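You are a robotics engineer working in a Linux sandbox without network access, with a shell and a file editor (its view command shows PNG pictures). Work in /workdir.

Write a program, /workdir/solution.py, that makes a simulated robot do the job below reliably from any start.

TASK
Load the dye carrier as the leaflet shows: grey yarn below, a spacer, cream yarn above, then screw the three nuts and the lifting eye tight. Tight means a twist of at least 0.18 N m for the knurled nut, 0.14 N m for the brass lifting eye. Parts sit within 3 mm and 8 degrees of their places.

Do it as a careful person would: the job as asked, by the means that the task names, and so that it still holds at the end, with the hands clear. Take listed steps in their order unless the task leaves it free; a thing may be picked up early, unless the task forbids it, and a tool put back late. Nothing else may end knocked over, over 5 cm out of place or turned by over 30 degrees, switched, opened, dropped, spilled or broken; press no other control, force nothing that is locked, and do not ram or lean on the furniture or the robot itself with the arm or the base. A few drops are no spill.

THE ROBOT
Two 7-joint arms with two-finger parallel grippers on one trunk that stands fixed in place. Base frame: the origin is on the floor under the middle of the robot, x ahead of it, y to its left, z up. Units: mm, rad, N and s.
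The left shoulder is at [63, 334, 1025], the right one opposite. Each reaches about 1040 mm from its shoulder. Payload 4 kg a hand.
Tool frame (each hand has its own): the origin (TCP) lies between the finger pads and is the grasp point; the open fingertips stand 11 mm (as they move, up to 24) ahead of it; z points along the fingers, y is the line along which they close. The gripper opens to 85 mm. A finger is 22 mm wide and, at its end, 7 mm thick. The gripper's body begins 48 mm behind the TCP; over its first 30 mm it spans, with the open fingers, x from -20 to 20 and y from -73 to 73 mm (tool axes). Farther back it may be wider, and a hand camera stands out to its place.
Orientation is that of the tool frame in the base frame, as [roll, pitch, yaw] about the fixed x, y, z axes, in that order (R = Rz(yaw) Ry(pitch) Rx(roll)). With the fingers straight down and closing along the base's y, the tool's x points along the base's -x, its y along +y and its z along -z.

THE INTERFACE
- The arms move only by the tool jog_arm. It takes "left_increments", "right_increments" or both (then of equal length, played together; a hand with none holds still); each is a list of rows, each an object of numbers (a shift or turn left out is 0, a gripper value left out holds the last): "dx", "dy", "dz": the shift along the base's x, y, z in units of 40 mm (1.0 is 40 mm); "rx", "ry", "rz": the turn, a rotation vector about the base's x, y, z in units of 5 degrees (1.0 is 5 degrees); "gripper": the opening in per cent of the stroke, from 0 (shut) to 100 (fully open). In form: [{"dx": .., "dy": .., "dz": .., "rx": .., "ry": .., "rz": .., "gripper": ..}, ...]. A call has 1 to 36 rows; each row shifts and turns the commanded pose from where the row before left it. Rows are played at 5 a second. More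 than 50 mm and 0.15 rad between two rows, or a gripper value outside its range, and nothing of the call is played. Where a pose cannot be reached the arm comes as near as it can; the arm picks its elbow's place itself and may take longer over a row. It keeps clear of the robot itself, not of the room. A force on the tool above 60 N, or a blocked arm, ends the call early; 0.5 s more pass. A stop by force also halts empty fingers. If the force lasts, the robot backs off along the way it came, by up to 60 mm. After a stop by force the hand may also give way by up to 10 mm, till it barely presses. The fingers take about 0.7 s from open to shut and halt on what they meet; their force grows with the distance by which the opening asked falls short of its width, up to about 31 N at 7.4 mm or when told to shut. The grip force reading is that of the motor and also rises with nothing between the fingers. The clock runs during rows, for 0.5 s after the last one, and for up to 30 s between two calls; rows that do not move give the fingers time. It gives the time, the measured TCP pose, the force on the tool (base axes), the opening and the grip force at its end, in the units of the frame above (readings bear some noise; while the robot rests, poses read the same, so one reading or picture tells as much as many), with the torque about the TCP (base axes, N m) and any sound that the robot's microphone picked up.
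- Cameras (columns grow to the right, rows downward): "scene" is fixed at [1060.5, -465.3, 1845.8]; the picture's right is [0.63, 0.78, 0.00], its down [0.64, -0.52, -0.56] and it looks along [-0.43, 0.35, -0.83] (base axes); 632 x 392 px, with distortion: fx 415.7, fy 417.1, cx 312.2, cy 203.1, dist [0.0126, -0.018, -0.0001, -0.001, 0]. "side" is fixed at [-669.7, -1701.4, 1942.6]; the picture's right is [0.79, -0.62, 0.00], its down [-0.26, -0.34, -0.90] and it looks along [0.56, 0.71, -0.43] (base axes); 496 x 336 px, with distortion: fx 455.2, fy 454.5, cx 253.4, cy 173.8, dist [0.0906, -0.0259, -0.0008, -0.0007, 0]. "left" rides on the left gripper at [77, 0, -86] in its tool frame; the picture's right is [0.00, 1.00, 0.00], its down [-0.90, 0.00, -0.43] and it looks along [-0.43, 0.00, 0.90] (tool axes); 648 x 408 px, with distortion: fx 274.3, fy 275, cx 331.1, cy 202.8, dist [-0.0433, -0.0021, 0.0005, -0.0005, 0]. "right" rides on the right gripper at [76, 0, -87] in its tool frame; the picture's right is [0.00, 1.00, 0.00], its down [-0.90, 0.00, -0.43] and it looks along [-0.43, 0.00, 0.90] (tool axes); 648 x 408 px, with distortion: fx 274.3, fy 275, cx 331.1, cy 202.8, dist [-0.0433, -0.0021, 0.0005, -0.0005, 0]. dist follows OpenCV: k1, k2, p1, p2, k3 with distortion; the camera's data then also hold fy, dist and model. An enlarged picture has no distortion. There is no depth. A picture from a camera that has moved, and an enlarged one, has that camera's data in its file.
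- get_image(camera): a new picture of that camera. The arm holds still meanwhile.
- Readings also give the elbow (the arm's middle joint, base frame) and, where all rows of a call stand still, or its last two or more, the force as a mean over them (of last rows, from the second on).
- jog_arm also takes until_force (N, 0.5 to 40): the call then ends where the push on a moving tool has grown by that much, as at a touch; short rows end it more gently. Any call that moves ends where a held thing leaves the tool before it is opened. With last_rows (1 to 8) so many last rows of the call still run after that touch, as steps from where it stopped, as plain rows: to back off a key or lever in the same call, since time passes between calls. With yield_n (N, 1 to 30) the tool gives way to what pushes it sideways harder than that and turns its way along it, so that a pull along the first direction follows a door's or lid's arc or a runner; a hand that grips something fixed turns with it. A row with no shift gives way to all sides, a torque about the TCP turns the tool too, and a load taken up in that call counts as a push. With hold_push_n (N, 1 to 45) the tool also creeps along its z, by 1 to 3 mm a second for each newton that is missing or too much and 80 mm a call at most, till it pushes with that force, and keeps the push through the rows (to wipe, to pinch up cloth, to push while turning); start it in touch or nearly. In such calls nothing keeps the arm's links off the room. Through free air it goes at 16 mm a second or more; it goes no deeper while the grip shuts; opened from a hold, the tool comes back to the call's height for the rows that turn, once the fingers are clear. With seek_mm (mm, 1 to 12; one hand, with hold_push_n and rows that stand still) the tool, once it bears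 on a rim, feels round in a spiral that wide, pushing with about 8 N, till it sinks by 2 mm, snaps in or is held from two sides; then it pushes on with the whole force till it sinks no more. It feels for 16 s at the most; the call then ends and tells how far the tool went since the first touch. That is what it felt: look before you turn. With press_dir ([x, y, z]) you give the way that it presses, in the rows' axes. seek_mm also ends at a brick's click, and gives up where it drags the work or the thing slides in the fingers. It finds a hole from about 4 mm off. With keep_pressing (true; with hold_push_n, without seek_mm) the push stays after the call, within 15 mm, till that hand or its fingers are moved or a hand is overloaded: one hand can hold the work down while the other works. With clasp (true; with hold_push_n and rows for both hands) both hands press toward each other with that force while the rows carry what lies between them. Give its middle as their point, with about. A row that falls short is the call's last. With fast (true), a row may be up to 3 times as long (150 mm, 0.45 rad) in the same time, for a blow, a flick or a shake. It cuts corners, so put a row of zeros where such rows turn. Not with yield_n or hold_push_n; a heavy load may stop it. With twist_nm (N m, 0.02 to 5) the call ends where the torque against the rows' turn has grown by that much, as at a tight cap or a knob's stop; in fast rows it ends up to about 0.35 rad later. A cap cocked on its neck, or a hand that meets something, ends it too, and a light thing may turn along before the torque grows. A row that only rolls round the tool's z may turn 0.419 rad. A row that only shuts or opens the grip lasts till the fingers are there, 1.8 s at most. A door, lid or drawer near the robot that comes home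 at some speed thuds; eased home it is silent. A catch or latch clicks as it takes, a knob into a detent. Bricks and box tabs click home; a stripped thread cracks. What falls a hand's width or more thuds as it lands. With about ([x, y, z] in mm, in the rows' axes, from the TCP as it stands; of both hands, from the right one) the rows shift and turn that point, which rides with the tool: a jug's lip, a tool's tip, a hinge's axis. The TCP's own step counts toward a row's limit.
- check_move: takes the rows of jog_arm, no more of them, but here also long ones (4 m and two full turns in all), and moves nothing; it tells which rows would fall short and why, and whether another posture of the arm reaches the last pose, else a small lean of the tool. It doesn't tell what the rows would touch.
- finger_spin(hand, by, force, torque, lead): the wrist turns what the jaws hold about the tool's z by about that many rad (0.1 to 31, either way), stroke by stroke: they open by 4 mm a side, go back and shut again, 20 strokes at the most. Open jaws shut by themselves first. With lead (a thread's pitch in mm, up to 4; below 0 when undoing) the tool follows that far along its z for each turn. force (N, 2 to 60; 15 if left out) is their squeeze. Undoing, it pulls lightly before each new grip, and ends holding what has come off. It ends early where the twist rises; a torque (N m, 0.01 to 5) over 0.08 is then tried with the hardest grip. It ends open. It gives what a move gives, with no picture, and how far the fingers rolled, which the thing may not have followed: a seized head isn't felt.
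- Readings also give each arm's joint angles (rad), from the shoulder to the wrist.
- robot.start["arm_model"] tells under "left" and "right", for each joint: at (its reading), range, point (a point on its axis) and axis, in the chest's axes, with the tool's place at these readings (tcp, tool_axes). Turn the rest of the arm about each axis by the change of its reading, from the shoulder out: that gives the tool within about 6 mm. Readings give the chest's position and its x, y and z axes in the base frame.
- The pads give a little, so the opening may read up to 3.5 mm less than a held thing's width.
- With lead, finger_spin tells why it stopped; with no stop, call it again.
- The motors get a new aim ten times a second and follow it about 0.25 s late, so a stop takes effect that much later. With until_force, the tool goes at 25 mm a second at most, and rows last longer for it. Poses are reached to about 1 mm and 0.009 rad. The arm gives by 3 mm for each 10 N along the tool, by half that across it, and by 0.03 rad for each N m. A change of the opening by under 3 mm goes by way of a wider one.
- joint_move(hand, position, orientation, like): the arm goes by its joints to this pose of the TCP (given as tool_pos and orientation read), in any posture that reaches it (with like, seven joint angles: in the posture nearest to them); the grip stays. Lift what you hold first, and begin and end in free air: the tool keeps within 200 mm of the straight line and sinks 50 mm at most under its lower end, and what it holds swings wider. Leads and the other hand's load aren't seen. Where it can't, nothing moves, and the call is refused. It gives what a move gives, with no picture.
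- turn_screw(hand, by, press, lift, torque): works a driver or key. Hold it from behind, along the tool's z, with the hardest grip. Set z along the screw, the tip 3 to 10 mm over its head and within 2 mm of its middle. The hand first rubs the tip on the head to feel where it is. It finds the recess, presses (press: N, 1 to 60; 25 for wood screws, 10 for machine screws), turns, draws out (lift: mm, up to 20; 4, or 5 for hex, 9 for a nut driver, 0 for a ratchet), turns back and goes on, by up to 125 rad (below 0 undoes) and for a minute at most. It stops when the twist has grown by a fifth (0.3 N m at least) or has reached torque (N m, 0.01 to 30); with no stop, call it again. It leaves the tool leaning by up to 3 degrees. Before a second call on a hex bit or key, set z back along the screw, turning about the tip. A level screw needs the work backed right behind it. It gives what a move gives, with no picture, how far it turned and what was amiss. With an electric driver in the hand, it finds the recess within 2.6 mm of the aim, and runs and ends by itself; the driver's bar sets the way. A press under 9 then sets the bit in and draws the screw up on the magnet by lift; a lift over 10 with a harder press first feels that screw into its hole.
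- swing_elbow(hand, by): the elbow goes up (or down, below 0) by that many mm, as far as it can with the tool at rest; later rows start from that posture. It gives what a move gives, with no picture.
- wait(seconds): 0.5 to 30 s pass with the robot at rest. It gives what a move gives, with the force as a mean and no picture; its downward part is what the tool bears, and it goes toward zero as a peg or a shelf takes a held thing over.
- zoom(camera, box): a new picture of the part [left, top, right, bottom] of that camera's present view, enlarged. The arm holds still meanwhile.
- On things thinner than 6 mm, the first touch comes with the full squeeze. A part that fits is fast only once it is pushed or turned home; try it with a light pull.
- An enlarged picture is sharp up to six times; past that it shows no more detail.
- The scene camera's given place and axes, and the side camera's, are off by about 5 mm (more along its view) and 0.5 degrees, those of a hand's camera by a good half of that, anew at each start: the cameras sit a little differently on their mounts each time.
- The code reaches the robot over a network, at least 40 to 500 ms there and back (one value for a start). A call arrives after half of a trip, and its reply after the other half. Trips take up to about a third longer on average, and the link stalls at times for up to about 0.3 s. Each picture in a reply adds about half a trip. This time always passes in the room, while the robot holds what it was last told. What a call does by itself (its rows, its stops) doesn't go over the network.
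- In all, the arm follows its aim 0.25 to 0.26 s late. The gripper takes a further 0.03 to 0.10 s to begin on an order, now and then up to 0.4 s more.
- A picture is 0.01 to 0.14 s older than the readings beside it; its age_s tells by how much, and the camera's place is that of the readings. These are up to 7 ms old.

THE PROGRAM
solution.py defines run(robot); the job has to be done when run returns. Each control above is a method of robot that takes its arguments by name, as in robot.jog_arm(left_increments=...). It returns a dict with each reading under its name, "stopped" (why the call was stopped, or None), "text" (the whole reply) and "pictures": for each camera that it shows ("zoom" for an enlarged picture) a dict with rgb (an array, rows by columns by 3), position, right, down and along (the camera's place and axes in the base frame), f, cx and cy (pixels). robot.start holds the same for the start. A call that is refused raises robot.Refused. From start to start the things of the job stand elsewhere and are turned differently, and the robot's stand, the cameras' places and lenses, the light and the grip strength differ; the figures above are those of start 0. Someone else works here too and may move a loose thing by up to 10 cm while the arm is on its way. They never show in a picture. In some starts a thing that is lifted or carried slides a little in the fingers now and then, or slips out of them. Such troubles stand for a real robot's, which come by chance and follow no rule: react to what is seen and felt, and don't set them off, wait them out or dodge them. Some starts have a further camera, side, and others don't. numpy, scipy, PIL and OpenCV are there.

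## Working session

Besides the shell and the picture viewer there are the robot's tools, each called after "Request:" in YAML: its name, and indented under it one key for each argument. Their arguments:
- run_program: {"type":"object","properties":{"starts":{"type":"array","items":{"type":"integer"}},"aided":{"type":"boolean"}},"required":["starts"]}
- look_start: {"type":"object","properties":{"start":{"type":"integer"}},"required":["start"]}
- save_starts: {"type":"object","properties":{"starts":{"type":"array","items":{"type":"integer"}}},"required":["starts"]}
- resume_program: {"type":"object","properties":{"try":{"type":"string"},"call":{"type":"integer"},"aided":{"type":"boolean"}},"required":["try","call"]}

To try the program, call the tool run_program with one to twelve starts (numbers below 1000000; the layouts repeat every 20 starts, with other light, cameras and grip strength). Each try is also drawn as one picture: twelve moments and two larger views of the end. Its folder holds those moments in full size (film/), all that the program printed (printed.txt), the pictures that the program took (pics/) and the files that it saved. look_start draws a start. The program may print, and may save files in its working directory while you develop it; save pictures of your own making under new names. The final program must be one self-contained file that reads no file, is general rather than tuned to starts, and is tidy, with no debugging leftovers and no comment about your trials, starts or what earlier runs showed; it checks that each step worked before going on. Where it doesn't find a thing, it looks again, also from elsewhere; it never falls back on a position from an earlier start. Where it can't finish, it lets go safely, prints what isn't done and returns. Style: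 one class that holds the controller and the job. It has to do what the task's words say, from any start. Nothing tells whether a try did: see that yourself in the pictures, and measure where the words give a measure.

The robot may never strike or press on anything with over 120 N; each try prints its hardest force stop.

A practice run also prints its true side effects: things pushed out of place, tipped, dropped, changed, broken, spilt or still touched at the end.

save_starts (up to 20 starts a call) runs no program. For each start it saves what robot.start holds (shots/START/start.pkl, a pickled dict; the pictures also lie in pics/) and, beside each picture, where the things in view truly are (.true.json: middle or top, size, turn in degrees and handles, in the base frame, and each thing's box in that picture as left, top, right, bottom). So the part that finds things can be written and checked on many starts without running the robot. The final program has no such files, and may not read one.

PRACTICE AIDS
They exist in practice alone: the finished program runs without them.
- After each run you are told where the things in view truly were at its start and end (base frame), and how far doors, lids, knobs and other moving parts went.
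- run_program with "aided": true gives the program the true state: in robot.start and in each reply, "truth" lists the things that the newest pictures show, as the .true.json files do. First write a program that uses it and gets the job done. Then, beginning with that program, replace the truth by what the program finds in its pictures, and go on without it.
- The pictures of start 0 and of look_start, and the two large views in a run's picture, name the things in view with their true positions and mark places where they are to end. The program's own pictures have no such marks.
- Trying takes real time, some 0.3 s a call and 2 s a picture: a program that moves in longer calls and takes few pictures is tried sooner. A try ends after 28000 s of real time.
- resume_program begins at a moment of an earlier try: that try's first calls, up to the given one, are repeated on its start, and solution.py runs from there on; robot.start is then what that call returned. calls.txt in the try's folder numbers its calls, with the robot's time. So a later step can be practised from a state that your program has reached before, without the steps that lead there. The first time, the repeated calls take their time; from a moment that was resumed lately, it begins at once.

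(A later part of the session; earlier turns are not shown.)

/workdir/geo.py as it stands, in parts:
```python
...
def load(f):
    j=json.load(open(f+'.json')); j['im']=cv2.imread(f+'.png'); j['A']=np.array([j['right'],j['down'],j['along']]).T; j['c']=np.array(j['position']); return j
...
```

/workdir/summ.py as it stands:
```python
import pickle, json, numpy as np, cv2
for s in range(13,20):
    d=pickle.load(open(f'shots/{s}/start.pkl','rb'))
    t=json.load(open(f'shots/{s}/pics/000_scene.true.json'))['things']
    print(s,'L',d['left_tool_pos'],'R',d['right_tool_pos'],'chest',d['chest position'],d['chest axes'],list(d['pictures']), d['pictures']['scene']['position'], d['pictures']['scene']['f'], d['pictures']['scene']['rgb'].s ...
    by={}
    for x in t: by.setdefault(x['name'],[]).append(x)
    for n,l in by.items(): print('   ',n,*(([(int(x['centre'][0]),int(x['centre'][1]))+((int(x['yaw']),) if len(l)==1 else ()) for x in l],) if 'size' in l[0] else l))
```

View /workdir/pics/a.png

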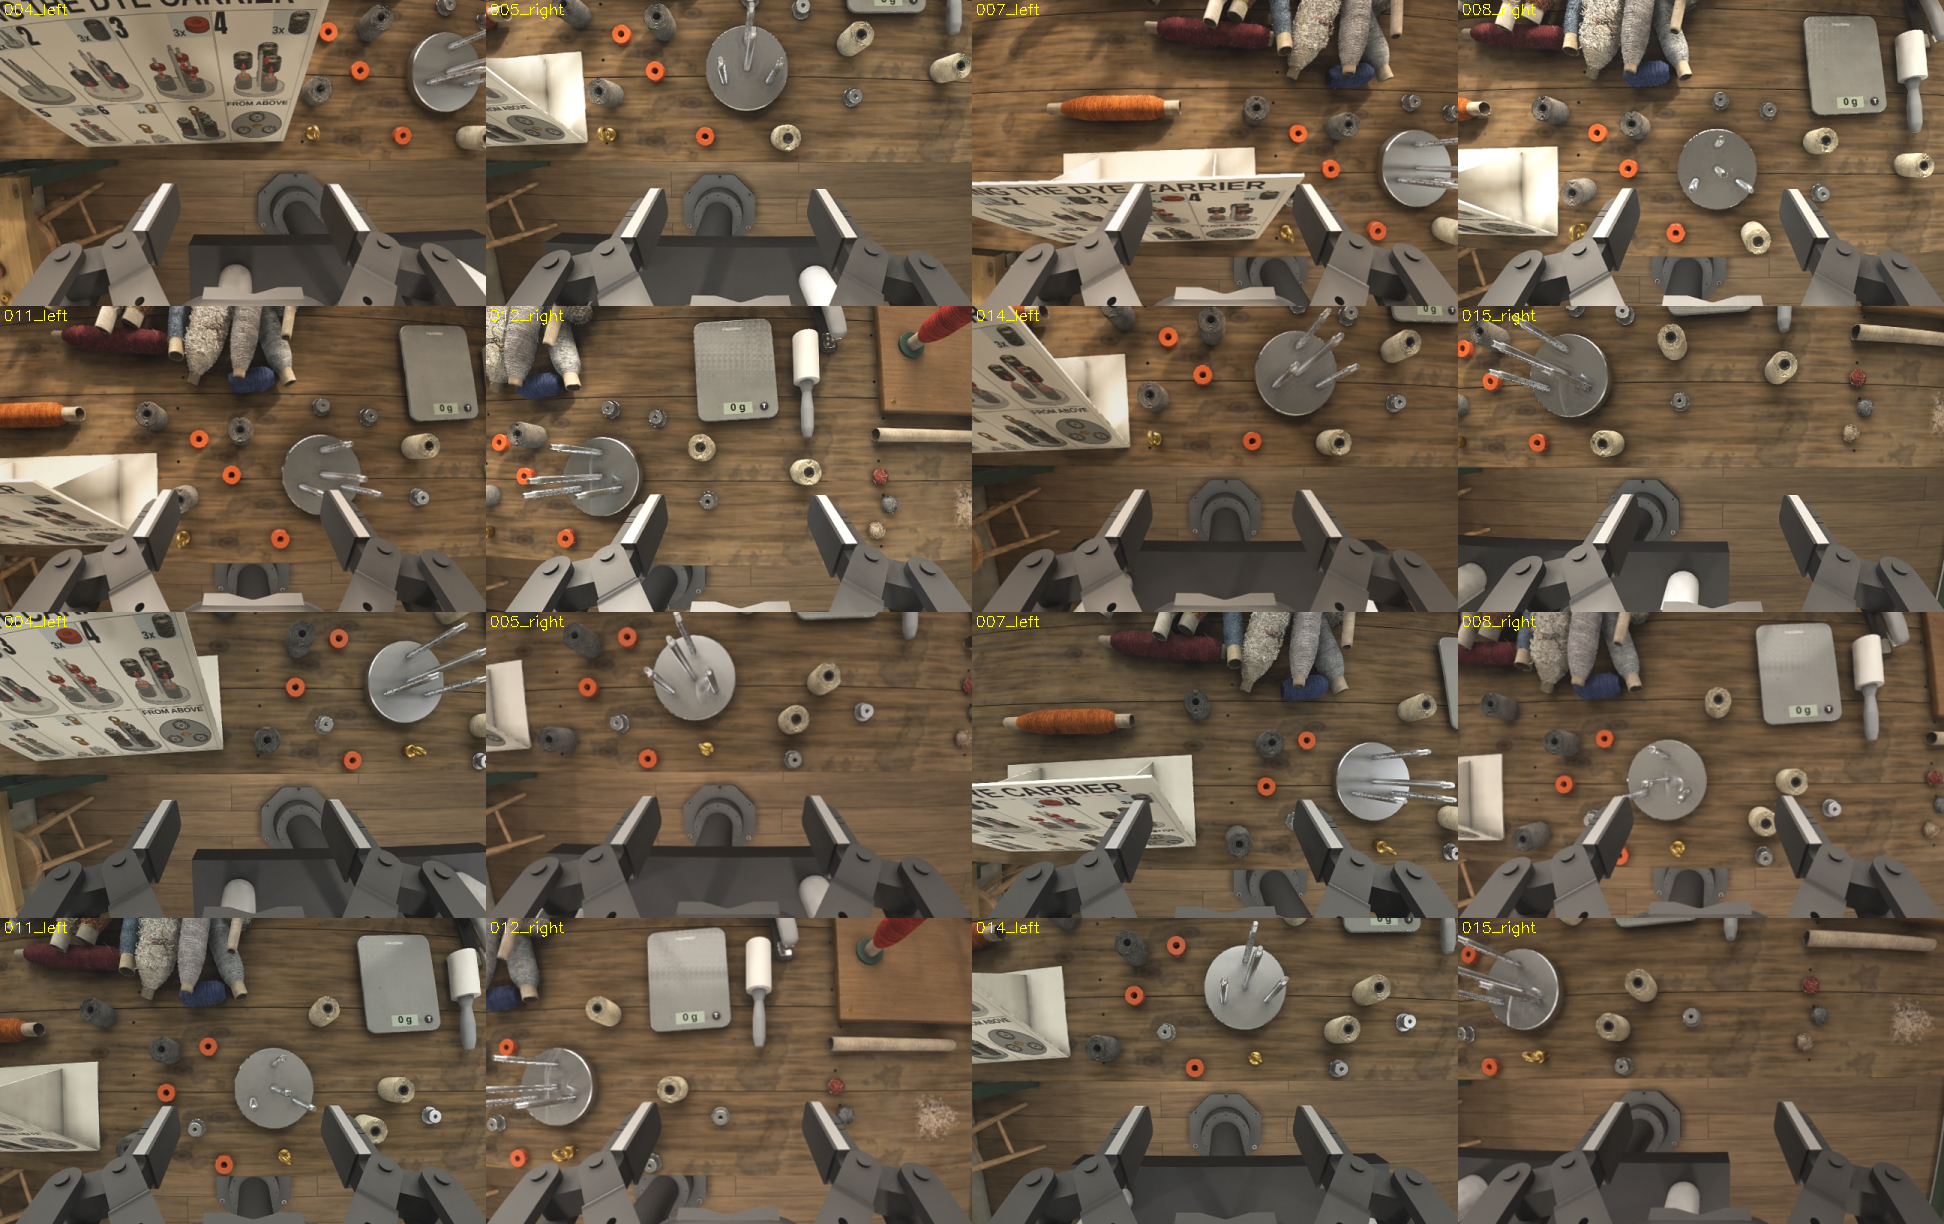

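View /workdir/pics/b.png

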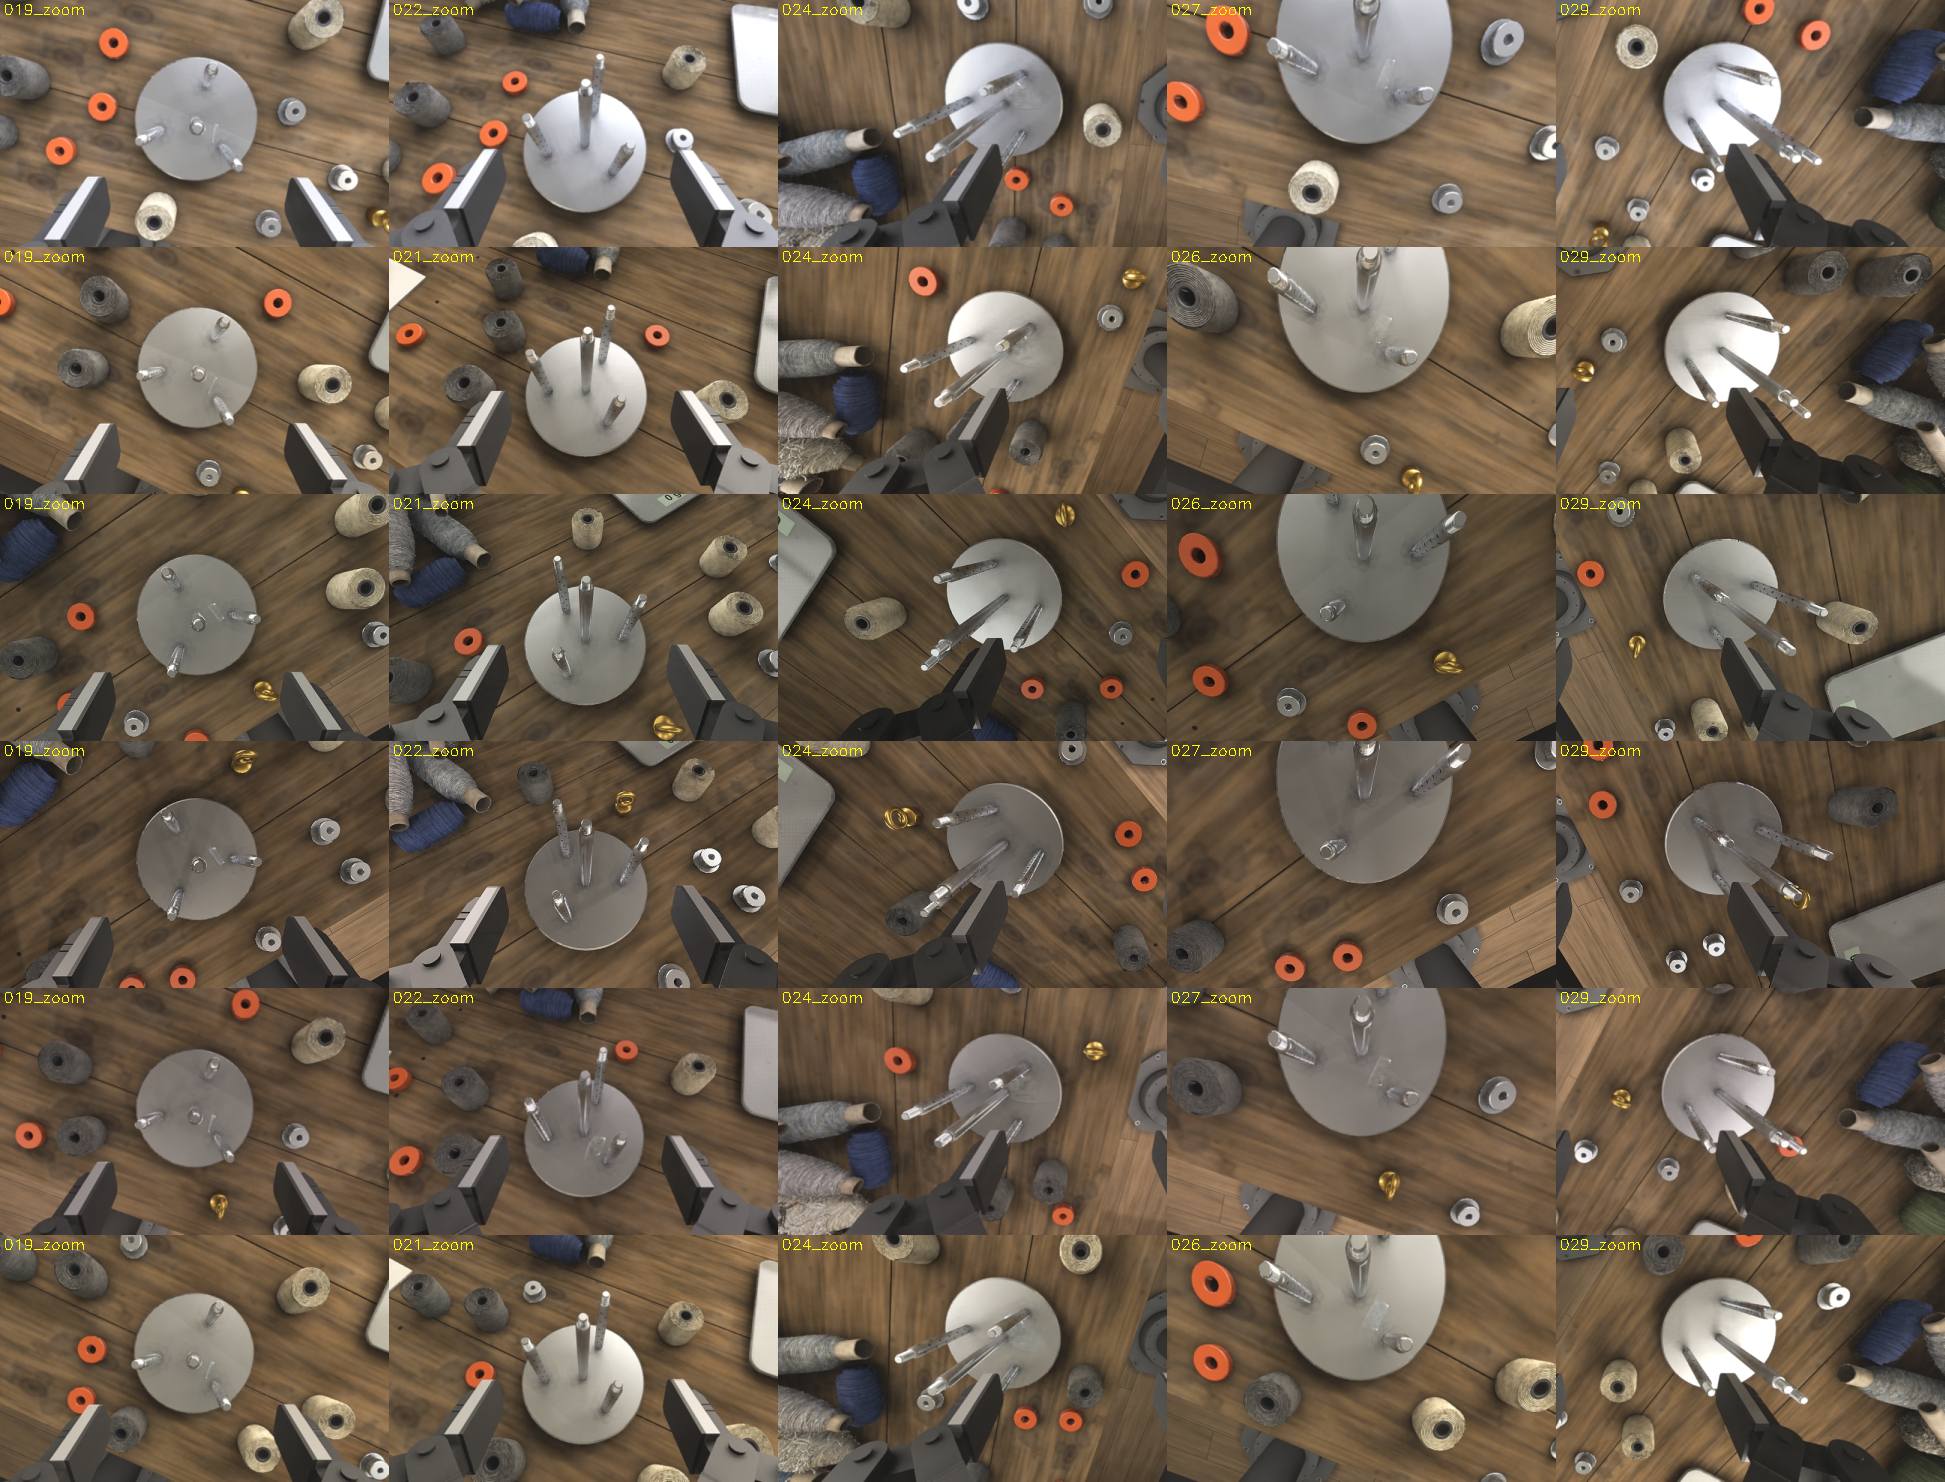

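```bash
cd /workdir && ls && cat base.py && cat data.py geo.py mk.py && cat solution.py | tail -80
```

```text
base.py
data.py
geo.py
leaf.py
mk.py
mont.py
pics
runs
shots
solution.py
start0
summ.py
import numpy as np, cv2, time
from scipy.spatial.transform import Rotation as Rot
def Rz(a): return Rot.from_euler('z',a,degrees=True).as_matrix()
def Ry(a): return Rot.from_euler('y',a,degrees=True).as_matrix()
def Rx(a): return Rot.from_euler('x',a,degrees=True).as_matrix()
def att(g,t=0): return Rz(g)@Ry(-t)@Rx(180)
class Fail(Exception): pass
class B:
    def __init__(s,robot):
        s.r=robot; s.st=robot.start
        s.cmd={h:s.pose(h) for h in ('left','right')}
    def pose(s,h):
        return np.array(s.st[h+'_tool_pos'],float), Rot.from_euler('xyz',s.st[h+'_orientation']).as_matrix()
    def go(s,h,p=None,R=None,g=None,step=40,ang=0.13,still=0,d=None,quiet=False,**kw):
        p0,R0=s.cmd[h]
        if d is not None: p=p0+d
        p=p0 if p is None else np.array(p,float); R=R0 if R is None else R
        d=p-p0
        w=Rot.from_matrix(R@R0.T).as_rotvec()
        n=int(max(1,np.ceil(np.linalg.norm(d)/step),np.ceil(np.linalg.norm(w)/ang)))
        row=dict(zip(['dx','dy','dz','rx','ry','rz'],map(float,np.r_[d/n/40,np.degrees(w)/n/5])))
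        if g is not None: row['gripper']=g/85*100
        if not d.any() and np.linalg.norm(w)<1e-9 and g is not None: row={'gripper':row['gripper']}
        rows=[row]*n+[{'dx':0.0}]*still
        s.cmd[h]=(p,R)
        while rows:
            s.st=s.r.jog_arm(**{h+'_increments':rows[:36]},**kw); rows=rows[36:]
            if 'out of reach' in s.st['text']:
                s.rep(h); raise Fail('short')
            if s.st['stopped']:
                s.cmd[h]=s.pose(h); break
        if not quiet: s.rep(h)
        return s.st
    def rep(s,h):
        st=s.st
        print(st['time_s'],h[0],st[h+'_tool_pos'],st[h+'_orientation'],'F',st[h+'_ft_force'],'T',st[h+'_torque'],'w',st[h+'_gripper_width'],st[h+'_grip_force'],'q',np.round(st[h+'_joint angles'],1).tolist(),(st['stopped'] or '')[:110])
        for l in st['text'].split('\n'):
            if not l.startswith(('time_s','left_','right_','chest','left joints','right joints','stopped')): print('   >>',l)
    def cam(s,h):
        p,R=s.pose(h)
        c=np.array([77,0,-86.]);A=np.array([[0,1,0],[-.9028,0,-.43],[-.43,0,.9028]]).T
        return p+R@c,R@A
    def zoomat(s,h,P,rad):
        c,A=s.cam(h)
        q=A.T@(np.array(P,float)-c); x=q[:2]/q[2]; r2=x@x; x=x*(1-.0433*r2)
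        u=274.3*x[0]+331;v=275*x[1]+203; k=rad*274/q[2]
        box=[int(max(0,u-k)),int(max(0,v-k)),int(min(648,u+k)),int(min(408,v+k))]
        r=s.r.zoom(camera=h,box=box); return r
    def truth(s,name,r=None):
        r=r or s.r.get_image(camera='scene')
        print('   truth',[(t['name'][:6],t['centre'],t['yaw'],t['tilt']) for t in r['truth'] if name in t['name']])
import json,glob,numpy as np,cv2,os
from base import *
def loadpic(f):
    j=json.load(open(f[:-4]+'.json')); j['rgb']=cv2.imread(f)[:,:,::-1].copy(); j['file']=f
    for k in ('position','right','down','along','dist'):
        if k in j: j[k]=np.array(j[k],float)
    return j
def loadrun(d):
    L=json.load(open(d+'/log.json')); fs=sorted(f for f in glob.glob(d+'/pics/*.png') if not os.path.basename(f).startswith('000'))
    assert len(fs)==len(L['log']),(len(fs),len(L['log']))
    return [(h,tag,np.array(p),Rot.from_euler('xyz',o).as_matrix(),f) for (h,tag,p,o),f in zip(L['log'],fs)],L['truth']
import json,numpy as np,cv2,sys
from base import *
def load(f):
    j=json.load(open(f+'.json')); j['im']=cv2.imread(f+'.png'); j['A']=np.array([j['right'],j['down'],j['along']]).T; j['c']=np.array(j['position']); return j
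def proj(j,P):
    q=(np.atleast_2d(P)-j['c'])@j['A']; return q[:,:2]/q[:,2:]*j['f']+[j['cx'],j['cy']]
def back(j,uv,p,R,axis,val):
    d=j['A']@np.array([(uv[0]-j['cx'])/j['f'],(uv[1]-j['cy'])/j['f'],1]); o=R.T@(j['c']-p); d=R.T@d
    return (o+d*(val-o[axis])/d[axis]).round(1)
if __name__=='__main__':
    P='runs/005_start0/pics/'
    j=load(P+'007_zoom'); p=np.array([450.3,-230.9,1099.0]); R=att(0)
    for n,uv,y in [('blk',(388,76),-18),('blk',(448,76),-18),('cam low',(115,76),-21),('cam',(168,45),-21),('cam',(62,5),-21),('pad',(295,328),-49),('pad',(342,328),-49),('link',(272,72),-30),('link',(364,72),-30),('link',(285,240),-55),('link',(350,240),-55),('body',(262,5),0),('body',(375,5),0)]: print(n,back(j,uv,p,R,1,y))
    j=load(P+'009_zoom'); p=np.array([450.3,-230.9,1098.7]); R=att(90)
    print(j['c'])
    for n,uv,x in [('cam',(930-648,105),70),('cam',(1002-648,105),70),('knuckle',(805-648,50),13),('coupler',(808-648,195),13),('foll',(852-648,222),10),('pad',(858-648,280),8),('tip',(872-648,294),11),('tip',(886-648,294),11),('palm',(965-648,166),15),('palm',(917-648,160),15),('body',(870-648,60),0)]: print(n,back(j,uv,p,R,0,x))
    j=load(P+'011_zoom'); p=np.array([450.4,-230.8,1098.8])
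    for n,uv,x in [('knuckle',(1421-1296,90),13),('coupler',(1494-1296,238),13),('coupler',(1508-1296,247),13),('foll',(1540-1296,262),10),('pad',(1547-1296,335),8),('tip',(1561-1296,355),11),('tip',(1577-1296,355),11),('link',(1540-1296,245),17)]: print(n,back(j,uv,p,R,0,x))
import sys,cv2,numpy as np
# usage: mk.py out cols scale files...
out,cols,sc=sys.argv[1],int(sys.argv[2]),float(sys.argv[3])
ims=[]
for f in sys.argv[4:]:
    im=cv2.imread(f); im=cv2.resize(im,None,fx=sc,fy=sc,interpolation=cv2.INTER_CUBIC if sc>1 else cv2.INTER_AREA)
    cv2.putText(im,f.split('/')[-1][:-4],(3,14),0,0.5,(0,255,255),1); ims.append(im)
H=max(i.shape[0] for i in ims);W=max(i.shape[1] for i in ims)
rows=-(-len(ims)//cols); M=np.zeros((rows*H,cols*W,3),np.uint8)
for k,i in enumerate(ims): M[k//cols*H:k//cols*H+i.shape[0],k%cols*W:k%cols*W+i.shape[1]]=i
cv2.imwrite(out,M)
        return np.array(s.st[h+'_tool_pos'],float), Rot.from_euler('xyz',s.st[h+'_orientation']).as_matrix()
    def go(s,h,p=None,R=None,g=None,step=40,ang=0.13,still=0,d=None,quiet=False,**kw):
        p0,R0=s.cmd[h]
        if d is not None: p=p0+d
        p=p0 if p is None else np.array(p,float); R=R0 if R is None else R
        d=p-p0
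        w=Rot.from_matrix(R@R0.T).as_rotvec()
        n=int(max(1,np.ceil(np.linalg.norm(d)/step),np.ceil(np.linalg.norm(w)/ang)))
        row=dict(zip(['dx','dy','dz','rx','ry','rz'],map(float,np.r_[d/n/40,np.degrees(w)/n/5])))
        if g is not None: row['gripper']=g/85*100
        if not d.any() and np.linalg.norm(w)<1e-9 and g is not None: row={'gripper':row['gripper']}
        rows=[row]*n+[{'dx':0.0}]*still
        s.cmd[h]=(p,R)
        while rows:
            s.st=s.r.jog_arm(**{h+'_increments':rows[:36]},**kw); rows=rows[36:]
            if 'out of reach' in s.st['text']:
                s.rep(h); raise Fail('short')
            if s.st['stopped']:
                s.cmd[h]=s.pose(h); break
        if not quiet: s.rep(h)
        return s.st
    def rep(s,h):
        st=s.st
        print(st['time_s'],h[0],st[h+'_tool_pos'],st[h+'_orientation'],'F',st[h+'_ft_force'],'T',st[h+'_torque'],'w',st[h+'_gripper_width'],st[h+'_grip_force'],'q',np.round(st[h+'_joint angles'],1).tolist(),(st['stopped'] or '')[:110])
        for l in st['text'].split('\n'):
            if not l.startswith(('time_s','left_','right_','chest','left joints','right joints','stopped')): print('   >>',l)
    def cam(s,h):
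        p,R=s.pose(h)
        c=np.array([77,0,-86.]);A=np.array([[0,1,0],[-.9028,0,-.43],[-.43,0,.9028]]).T
        return p+R@c,R@A
    def zoomat(s,h,P,rad):
        c,A=s.cam(h)
        q=A.T@(np.array(P,float)-c); x=q[:2]/q[2]; r2=x@x; x=x*(1-.0433*r2)
        u=274.3*x[0]+331;v=275*x[1]+203; k=rad*274/q[2]
        box=[int(max(0,u-k)),int(max(0,v-k)),int(min(648,u+k)),int(min(408,v+k))]
        r=s.r.zoom(camera=h,box=box); return r
    def truth(s,name,r=None):
        r=r or s.r.get_image(camera='scene')
        print('   truth',[(t['name'][:6],t['centre'],t['yaw'],t['tilt']) for t in r['truth'] if name in t['name']])
import json
def both(b,T):
    rows={};n=1
    for h,(p,g,t) in T.items():
        p0,R0=b.pose(h); n=max(n,int(np.ceil(np.linalg.norm(p-p0)/45)),int(np.ceil(np.linalg.norm(Rot.from_matrix(att(g,t)@R0.T).as_rotvec())/0.14)))
    for h,(p,g,t) in T.items():
        p0,R0=b.pose(h); w=Rot.from_matrix(att(g,t)@R0.T).as_rotvec()
        rows[h+'_increments']=[dict(zip(['dx','dy','dz','rx','ry','rz'],map(float,np.r_[(p-p0)/n/40,np.degrees(w)/n/5])))]*n
    b.st=b.r.jog_arm(**rows)
    for h in T: b.cmd[h]=b.pose(h); b.rep(h)
def run(robot):
    b=B(robot); A=np.array; log=[]; T={}
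    def note(r):
        for t in r.get('truth',[]):
            if 'size' in t: T[t['name']+str(t['centre'])]=t
    note(robot.start)
    def pic(h): note(robot.get_image(camera=h)); log.append((h,'wide',b.st[h+'_tool_pos'],b.st[h+'_orientation']))
    def zm(h,P,r,tag): note(b.zoomat(h,P,r)); log.append((h,tag,b.st[h+'_tool_pos'],b.st[h+'_orientation']))
    both(b,{'left':(A([400,250,1190]),-95,0),'right':(A([400,-250,1190]),95,0)})
    for x,t,ys in ((440,20,(300,-100)),(600,28,(300,-100)),(600,28,(30,-400)),(440,20,(30,-400))):
        both(b,{'left':(A([x,ys[0],1180]),0,t),'right':(A([x,ys[1],1180]),0,t)})
        pic('left');pic('right')
    C=A([t['centre'] for t in T.values() if t['name']=='dye carrier'][0]); C[2]=950
    h,o=('right','left') if C[1]<-50 else ('left','right'); sg=1 if h=='left' else -1
    both(b,{o:(A([330,-sg*420,1200]),0,0)})
    az=np.degrees(np.arctan2(C[1]-sg*330,C[0]-60)); u=A([np.cos(np.radians(az)),np.sin(np.radians(az)),0])
    for dg,t,back,z in ((0,20,30,1090),(0,50,70,1060),(-100,10,110,1075),(0,0,110,1075),(100,10,110,1075)):
        p=C-u*back;p[2]=z
        both(b,{h:(p,az+dg,t)}); zm(h,C,125,'carrier')
    both(b,{h:(p,az,10)})
    parts=[t for t in T.values() if t['name'].split()[-1] in('package','spacer','nut','eye')]
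    for name in ('grey','cream','spacer','nut','eye'):
        c=sorted([t for t in parts if name in t['name']],key=lambda t:np.hypot(t['centre'][0]-60,t['centre'][1]-sg*330)+(1000 if t['centre'][1]>C[1]+250 else 0))[0]
        P=A(c['centre']); 
        if np.hypot(P[0]-60,P[1]-sg*330)>720 or P[1]>C[1]+250: continue
        az=np.degrees(np.arctan2(P[1]-sg*330,P[0]-60))
        both(b,{h:(A([P[0],P[1],1070]),az,20)})
        if np.linalg.norm((P-C)[:2])>190: both(b,{h:(A([P[0],P[1],P[2]+95]),az,20)})
        pic(h); zm(h,P,45,name)
        both(b,{h:(A([P[0],P[1],1070]),az,20)})
    json.dump({'log':log,'truth':list(T.values())},open('log.json','w'))
```

```bash
cd /workdir && python3 -c "
import pickle
s=pickle.load(open('shots/0/start.pkl','rb'))
for k,v in s.items():
    if k=='pictures':
        for c,p in v.items(): print(c,{a:(b if a!='rgb' else b.shape) for a,b in p.items()})
    else: print(k, str(v)[:1500])
"; cat shots/0/pics/*scene*.true.json | head -c 5000
```

```text
stopped None
text time_s: 0.0
left_tool_pos: [363.9, 95.1, 1160.8]
left_orientation: [-3.142, 0.0, 3.142]
left_ft_force: [0.1, -0.2, 0.0]
left_torque: [0.01, 0.01, 0.01]
left_gripper_width: 85.2
left_grip_force: 0.1
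left_joint angles: [0.649, 0.171, -0.007, 1.302, 0.002, 1.669, 2.485]
left_elbow: [118.7, 287.3, 1437.2]
right_tool_pos: [424.3, -177.4, 1110.7]
right_orientation: [3.141, 0.0, -3.141]
right_ft_force: [0.5, -0.1, 0.0]
right_torque: [-0.01, 0.03, 0.02]
right_gripper_width: 85.2
right_grip_force: 0.1
right_joint angles: [-0.29, 0.316, -0.96, 1.41, 0.258, 1.546, 2.489]
right_elbow: [179.8, -372.6, 1424.4]
chest position: [0.1, -0.1, 1025.0]
chest axes: [[1.0, 0.0, 0.0], [0.0, 1.0, 0.0], [0.0, 0.0, 1.0]]
time_s 0.0
left_tool_pos [363.9, 95.1, 1160.8]
left_orientation [-3.142, 0.0, 3.142]
left_ft_force [0.1, -0.2, 0.0]
left_torque [0.01, 0.01, 0.01]
left_gripper_width 85.2
left_grip_force 0.1
left_joint angles [0.649, 0.171, -0.007, 1.302, 0.002, 1.669, 2.485]
left_elbow [118.7, 287.3, 1437.2]
right_tool_pos [424.3, -177.4, 1110.7]
right_orientation [3.141, 0.0, -3.141]
right_ft_force [0.5, -0.1, 0.0]
right_torque [-0.01, 0.03, 0.02]
right_gripper_width 85.2
right_grip_force 0.1
right_joint angles [-0.29, 0.316, -0.96, 1.41, 0.258, 1.546, 2.489]
right_elbow [179.8, -372.6, 1424.4]
chest position [0.1, -0.1, 1025.0]
chest axes [[1.0, 0.0, 0.0], [0.0, 1.0, 0.0], [0.0, 0.0, 1.0]]
scene {'position': array([1060.5, -465.3, 1845.8]), 'right': array([0.6309, 0.7759, 0.    ]), 'down': array([ 0.6441, -0.5237, -0.5575]), 'along': array([-0.4326,  0.3517, -0.8302]), 'f': 415.7, 'cx': 312.2, 'cy': 203.1, 'fy': 417.1, 'dist': array([ 0.0126, -0.018 , -0.0001, -0.001 ,  0.    ]), 'model': 'radial', 'age_s': 0.075, 'rgb': (392, 632, 3)}
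right {'position': array([ 347.9, -178.3, 1197.8]), 'right': array([1.6e-03, 1.0e+00, 6.0e-04]), 'down': array([ 0.9027, -0.0017,  0.4302]), 'along': array([ 4.302e-01, -2.000e-04, -9.027e-01]), 'f': 274.3, 'cx': 331.1, 'cy': 202.8, 'fy': 275.0, 'dist': array([-0.0433, -0.0021,  0.0005, -0.0005,  0.    ]), 'model': 'radial', 'age_s': 0.023, 'rgb': (408, 648, 3)}
left {'position': array([ 286.5,   94. , 1246.6]), 'right': array([1.5e-03, 1.0e+00, 2.0e-04]), 'down': array([ 0.9028, -0.0014,  0.4301]), 'along': array([ 4.301e-01, -6.000e-04, -9.028e-01]), 'f': 274.3, 'cx': 331.1, 'cy': 202.8, 'fy': 275.0, 'dist': array([-0.0433, -0.0021,  0.0005, -0.0005,  0.    ]), 'model': 'radial', 'age_s': 0.046, 'rgb': (408, 648, 3)}
side {'position': array([ -669.7, -1701.4,  1942.6]), 'right': array([ 0.786 , -0.6182,  0.    ]), 'down': array([-0.2647, -0.3365, -0.9037]), 'along': array([ 0.5587,  0.7103, -0.4281]), 'f': 455.2, 'cx': 253.4, 'cy': 173.8, 'fy': 454.5, 'dist': array([ 0.0906, -0.0259, -0.0008, -0.0007,  0.    ]), 'model': 'radial', 'age_s': 0.087, 'rgb': (336, 496, 3)}
arm_model {'left': {'at': [0.64874, 0.17034, -0.00681, 1.30236, 0.00087, 1.66871, 2.48605], 'range': [[-3.05433, 3.05433], [-2.19911, 2.19911], [-3.05433, 3.05433], [0.03491, 2.53073], [-3.05433, 3.05433], [-2.04204, 2.04204], [-3.05433, 3.05433]], 'point': [[60.0, 330.0, -128.4], [63.2, 334.3, 0.0], [95.5, 317.8, 207.3], [120.0, 291.2, 414.7], [280.6, 159.8, 435.1], [364.1, 95.4, 445.5], [364.0, 95.2, 278.0]], 'axis': [[0.0, 0.0, -1.0], [0.6042, 0.7968, 0.0], [0.135, -0.1024, 0.9855], [0.6096, 0.7927, -0.0012], [0.789, -0.6065, 0.098], [0.6095, 0.7928, -0.0003], [0.0, -0.0003, -1.0]], 'slides': [False, False, False, False, False, False, False], 'tcp': [364.0, 95.1, 136.0], 'tool_axes': [[-1.0, -0.0001, 0.0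], [-0.0001, 1.0, -0.0003], [0.0, -0.0003, -1.0]]}, 'right': {'at': [-0.28938, 0.31608, -0.95958, 1.41058, 0.25744, 1.54619, 2.48901], 'range': [[-3.05433, 3.05433], [-2.19911, 2.19911], [-3.05433, 3.05433], [0.03491, 2.53073], [-3.05433, 3.05433], [-2.04204, 2.04204], [-3.05433, 3.05433]], 'point': [[60.0, -330.0, -128.4], [58.5, -335.2, 0.0], [119.3, -359.9, 200.0], [178.3, -373.7, 401.5], [340.2, -242.2, 398.0], [424.2, -177.8, 395.5], [424.1, -177.6, 228.0]], 'axis': [[0.0, 0.0, 1.0], [0.2854, 0.9584, 0.0], [-0.298, 0.0887, -0.9504], [-0.5822, 0.7721, 0.2546], [-0.7943, -0.607, 0.0245], [-0.6072, 0.7946, 0.0], [-0.0001, -0.0001, 1.0]], 'slides': [False, False, False, False, False, False, False], 'tcp': [424.1, -177.6, 86.0], 'tool_axes': [[-1.0, 0.0, -0.0001], [0.0, 1.0, 0.0001],
{"time_s": 0.0, "things": [{"name": "grey yarn package", "centre": [788.0, 158.0, 874.0], "size": [51.0, 51.0, 48.0], "yaw": 81.0, "tilt": 0, "foot_top_z": [850.0, 898.0], "box": [415, 206, 437, 230]}, {"name": "cream yarn package", "centre": [693.0, -18.0, 874.0], "size": [51.0, 51.0, 48.0], "yaw": -165.0, "tilt": 0, "foot_top_z": [850.0, 898.0], "box": [345, 216, 365, 241]}, {"name": "orange spacer", "centre": [769.0, -10.0, 856.0], "size": [38.0, 38.0, 12.0], "yaw": -63.0, "tilt": 0, "foot_top_z": [850.0, 862.0], "box": [369, 242, 384, 257]}, {"name": "grey yarn package", "centre": [599.0, 13.0, 874.0], "size": [51.0, 51.0, 48.0], "yaw": -96.0, "tilt": 0, "foot_top_z": [850.0, 898.0], "box": [332, 189, 351, 212]}, {"name": "cream yarn package", "centre": [725.0, -452.0, 874.0], "size": [51.0, 51.0, 48.0], "yaw": 163.0, "tilt": 0, "foot_top_z": [850.0, 898.0], "box": [213, 327, 238, 354]}, {"name": "orange spacer", "centre": [601.0, 117.0, 856.0], "size": [38.0, 38.0, 12.0], "yaw": -59.0,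 "tilt": 0, "foot_top_z": [850.0, 862.0], "box": [361, 181, 375, 192]}, {"name": "grey yarn package", "centre": [705.0, 100.0, 874.0], "size": [51.0, 51.0, 48.0], "yaw": -82.0, "tilt": 0, "foot_top_z": [850.0, 898.0], "box": [380, 197, 400, 221]}, {"name": "cream yarn package", "centre": [633.0, -545.0, 874.0], "size": [51.0, 51.0, 48.0], "yaw": -52.0, "tilt": 0, "foot_top_z": [850.0, 898.0], "box": [157, 321, 184, 349]}, {"name": "orange spacer", "centre": [531.0, 98.0, 856.0], "size": [38.0, 38.0, 12.0], "yaw": -135.0, "tilt": 0, "foot_top_z": [850.0, 862.0], "box": [341, 169, 354, 181]}, {"name": "knurled nut", "centre": [625.0, -326.0, 859.0], "size": [38.0, 38.0, 18.0], "yaw": -55.0, "tilt": 0, "foot_top_z": [850.0, 868.0], "box": [241, 273, 256, 287]}, {"name": "knurled nut", "centre": [632.0, -413.0, 859.0], "size": [38.0, 38.0, 18.0], "yaw": -120.0, "tilt": 0, "foot_top_z": [850.0, 868.0], "box": [213, 296, 228, 311]}, {"name": "knurled nut", "centre": [533.0, -422.0, 859.0], "size": [38.0, 38.0, 18.0], "yaw": -38.0, "tilt": 0, "foot_top_z": [850.0, 868.0], "box": [190, 269, 205, 283]}, {"name": "brass lifting eye", "centre": [500.0, -138.0, 875.0], "size": [34.0, 26.0, 50.0], "yaw": -46.0, "tilt": 0, "foot_top_z": [850.0, 900.0], "box": [274, 198, 283, 214]}, {"name": "dye carrier", "centre": [660.0, -170.0, 939.0], "size": [164.0, 164.0, 178.0], "yaw": -90.0, "tilt": 0, "foot_top_z": [850.0, 1028.0], "box": [273, 211, 335, 284]}]}
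```

```bash
cd /workdir && ls runs/008_start0/pics runs/ && python3 mk.py /tmp/a.png 3 0.8 $(ls runs/008_start0/pics/*.png | grep -v 000_ | head -15) && python3 summ.py 2>&1 | head -60
```

```text
runs/:
002_start0
003_start0
004_start0
005_start0
006_start0
007_start0
008_start0
008_start1
008_start10
008_start11
008_start2
008_start3
008_start4
008_start5
008_start6
008_start7
008_start8
008_start9

runs/008_start0/pics:
000_left.json
000_left.png
000_right.json
000_right.png
000_scene.json
000_scene.png
000_side.json
000_side.png
004_left.json
004_left.png
005_right.json
005_right.png
007_left.json
007_left.png
008_right.json
008_right.png
011_left.json
011_left.png
012_right.json
012_right.png
014_left.json
014_left.png
015_right.json
015_right.png
019_zoom.json
019_zoom.png
021_zoom.json
021_zoom.png
024_zoom.json
024_zoom.png
027_zoom.json
027_zoom.png
029_zoom.json
029_zoom.png
034_right.json
034_right.png
035_zoom.json
035_zoom.png
040_right.json
040_right.png
041_zoom.json
041_zoom.png
046_right.json
046_right.png
047_zoom.json
047_zoom.png
050_right.json
050_right.png
051_zoom.json
051_zoom.png
13 L [369.8, 273.2, 1182.3] R [449.8, -95.3, 1079.3] chest [0.1, 0.0, 1024.8] [[1.0, -0.0002, 0.0], [0.0002, 1.0, 0.0], [0.0, 0.0, 1.0]] ['scene', 'right', 'left', 'side'] [1109.6  958.3 1591.5] 419.5 (392, 632, 3) 274.3 (408, 648, 3) sh [55.6, 333.1, 0.0]
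    grey yarn package [(595, 348), (642, 221), (683, 299)]
    cream yarn package [(559, -126), (478, 58), (465, -157)]
    orange spacer [(473, 190), (515, 273), (810, 399)]
    knurled nut [(620, -212), (541, -206), (649, -300)]
    brass lifting eye [(546, 169, -138)]
    dye carrier [(610, 30, -90)]
    yarn scale tare button {'name': 'yarn scale tare button', 'centre': [758.0, -311.0, 869.0], 'handles': [[758.0, -311.0, 871.0]], 'moves': 'slides', 'axis': [0.0, 0.0, -1.0], 'now': -0.0, 'shut_open': [0.0, 2.0]}
14 L [424.9, 175.6, 1105.9] R [422.2, -182.5, 1138.5] chest [0.0, -0.1, 1024.8] [[1.0, -0.0002, 0.0], [0.0002, 1.0, 0.0], [0.0, 0.0, 1.0]] ['scene', 'right', 'left', 'side'] [1183.3  827.6 2136.6] 536.1 (392, 632, 3) 274.3 (408, 648, 3) sh [58.7, 335.2, 0.0]
    grey yarn package [(552, -208), (677, 196), (658, 102)]
    cream yarn package [(650, -217), (551, -512), (493, -319)]
    orange spacer [(590, 91), (543, 214), (731, 106)]
    knurled nut [(490, 101), (572, -298), (755, -163)]
    brass lifting eye [(472, -8, -124)]
    dye carrier [(610, -70, -90)]
    leaflet [(561, 531, -90)]
15 L [377.3, 262.7, 1143.4] R [452.3, -83.2, 1079.3] chest [0.1, 0.1, 1024.7] [[1.0, -0.0002, 0.0], [0.0002, 1.0, 0.0], [0.0, 0.0, 1.0]] ['scene', 'right', 'left', 'side'] [1227.1  794.9 1612.6] 529.4 (392, 632, 3) 274.3 (408, 648, 3) sh [60.1, 335.4, 0.0]
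    grey yarn package [(521, 243), (682, 374), (639, 119)]
    cream yarn package [(413, -345), (541, -293), (425, -106)]
    orange spacer [(702, -83), (419, 83), (667, 230)]
    knurled nut [(528, 163), (602, -212), (529, -193)]
    brass lifting eye [(540, -385, -75)]
    dye carrier [(560, -20, -90)]
    leaflet [(524, 560, -89)]
    navy yarn ball [(756, 126, -173)]
16 L [381.4, 256.8, 1152.5] R [356.9, -119.5, 1162.6] chest [-0.0, -0.1, 1024.6] [[1.0, 0.0, 0.0], [0.0, 1.0, 0.0], [0.0, 0.0, 1.0]] ['scene', 'right', 'left', 'side'] [1095.2  695.  1848.8] 432.1 (392, 632, 3) 274.3 (408, 648, 3) sh [55.7, 333.2, 0.0]
    grey yarn package [(400, 283), (655, 359), (580, 266)]
    cream yarn package [(528, -132), (468, -238), (604, -318)]
    orange spacer [(497, 185), (535, 381), (671, 198)]
    knurled nut [(506, -332), (411, -30), (615, -239)]
    brass lifting eye [(414, -105, 135)]
    dye carrier [(560, 30, -90)]
17 L [366.2, 85.5, 1151.3] R [411.7, -204.7, 1122.4] chest [-0.1, 0.2, 1024.8] [[1.0, -0.0002, 0.0], [0.0002, 1.0, 0.0], [0.0, 0.0, 1.0]] ['scene', 'right', 'left', 'side'] [1316.7  833.4 1950.6] 536.1 (392, 632, 3) 274.3 (408, 648, 3) sh [63.2, 334.3, 0.0]
    grey yarn package [(636, 30), (717, 81), (613, 106)]
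    cream yarn package [(646, -397), (562, -399), (648, -279)]
    orange spacer [(556, 18), (464, 1), (480, 102)]
    knurled nut [(485, -352), (471, -457), (647, -503)]
    brass lifting eye [(546, -319, -77)]
    dye carrier [(610, -120, -90)]
18 L [338.1, 164.5, 1204.6] R [356.0, -121.6, 1176.1] chest [0.0, -0.1, 1024.9] [[1.0, 0.0, 0.0], [0.0, 1.0, 0.0], [0.0, 0.0, 1.0]] ['scene', 'right', 'left', 'side'] [1045.1  894.1 1690.8] 385.5 (392, 632, 3) 274.3 (408, 648, 3) sh [63.0, 334.5, 0.0]
    grey yarn package [(770, -64), (587, 287), (716, 147)]
    cream yarn package [(562, -405), (475, -178), (679, -246)]
    orange spacer [(648, -152), (466, 222), (740, 339)]
    knurled nut [(547, 146), (476, 97), (485, -407)]
    brass lifting eye [(573, -295, 36)]
    dye carrier [(610, -20, -90)]
19 L [375.6, 265.1, 1176.8] R [371.2, -61.9, 1186.3] chest [-0.2, -0.1, 1024.8] [[1.0, -0.0002, 0.0], [0.0002, 1.0, 0.0], [0.0, 0.0, 1.0]] ['scene', 'right', 'left', 'side'] [ 775.7  945.5 1650.1] 389.2 (392, 632, 3) 274.3 (408, 648, 3) sh [55.6, 333.1, 0.0]
    grey yarn package [(785, 233), (647, 145), (522, 216)]
    cream yarn package [(722, -157), (693, -342), (528, -238)]
    orange spacer [(516, -108), (737, 120), (676, 263)]
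    knurled nut [(523, 66), (606, -436), (516, -354)]
    brass lifting eye [(544, 138, 51)]
    dye carrier [(660, -20, -90)]
    leaflet [(615, 555, -88)]
```

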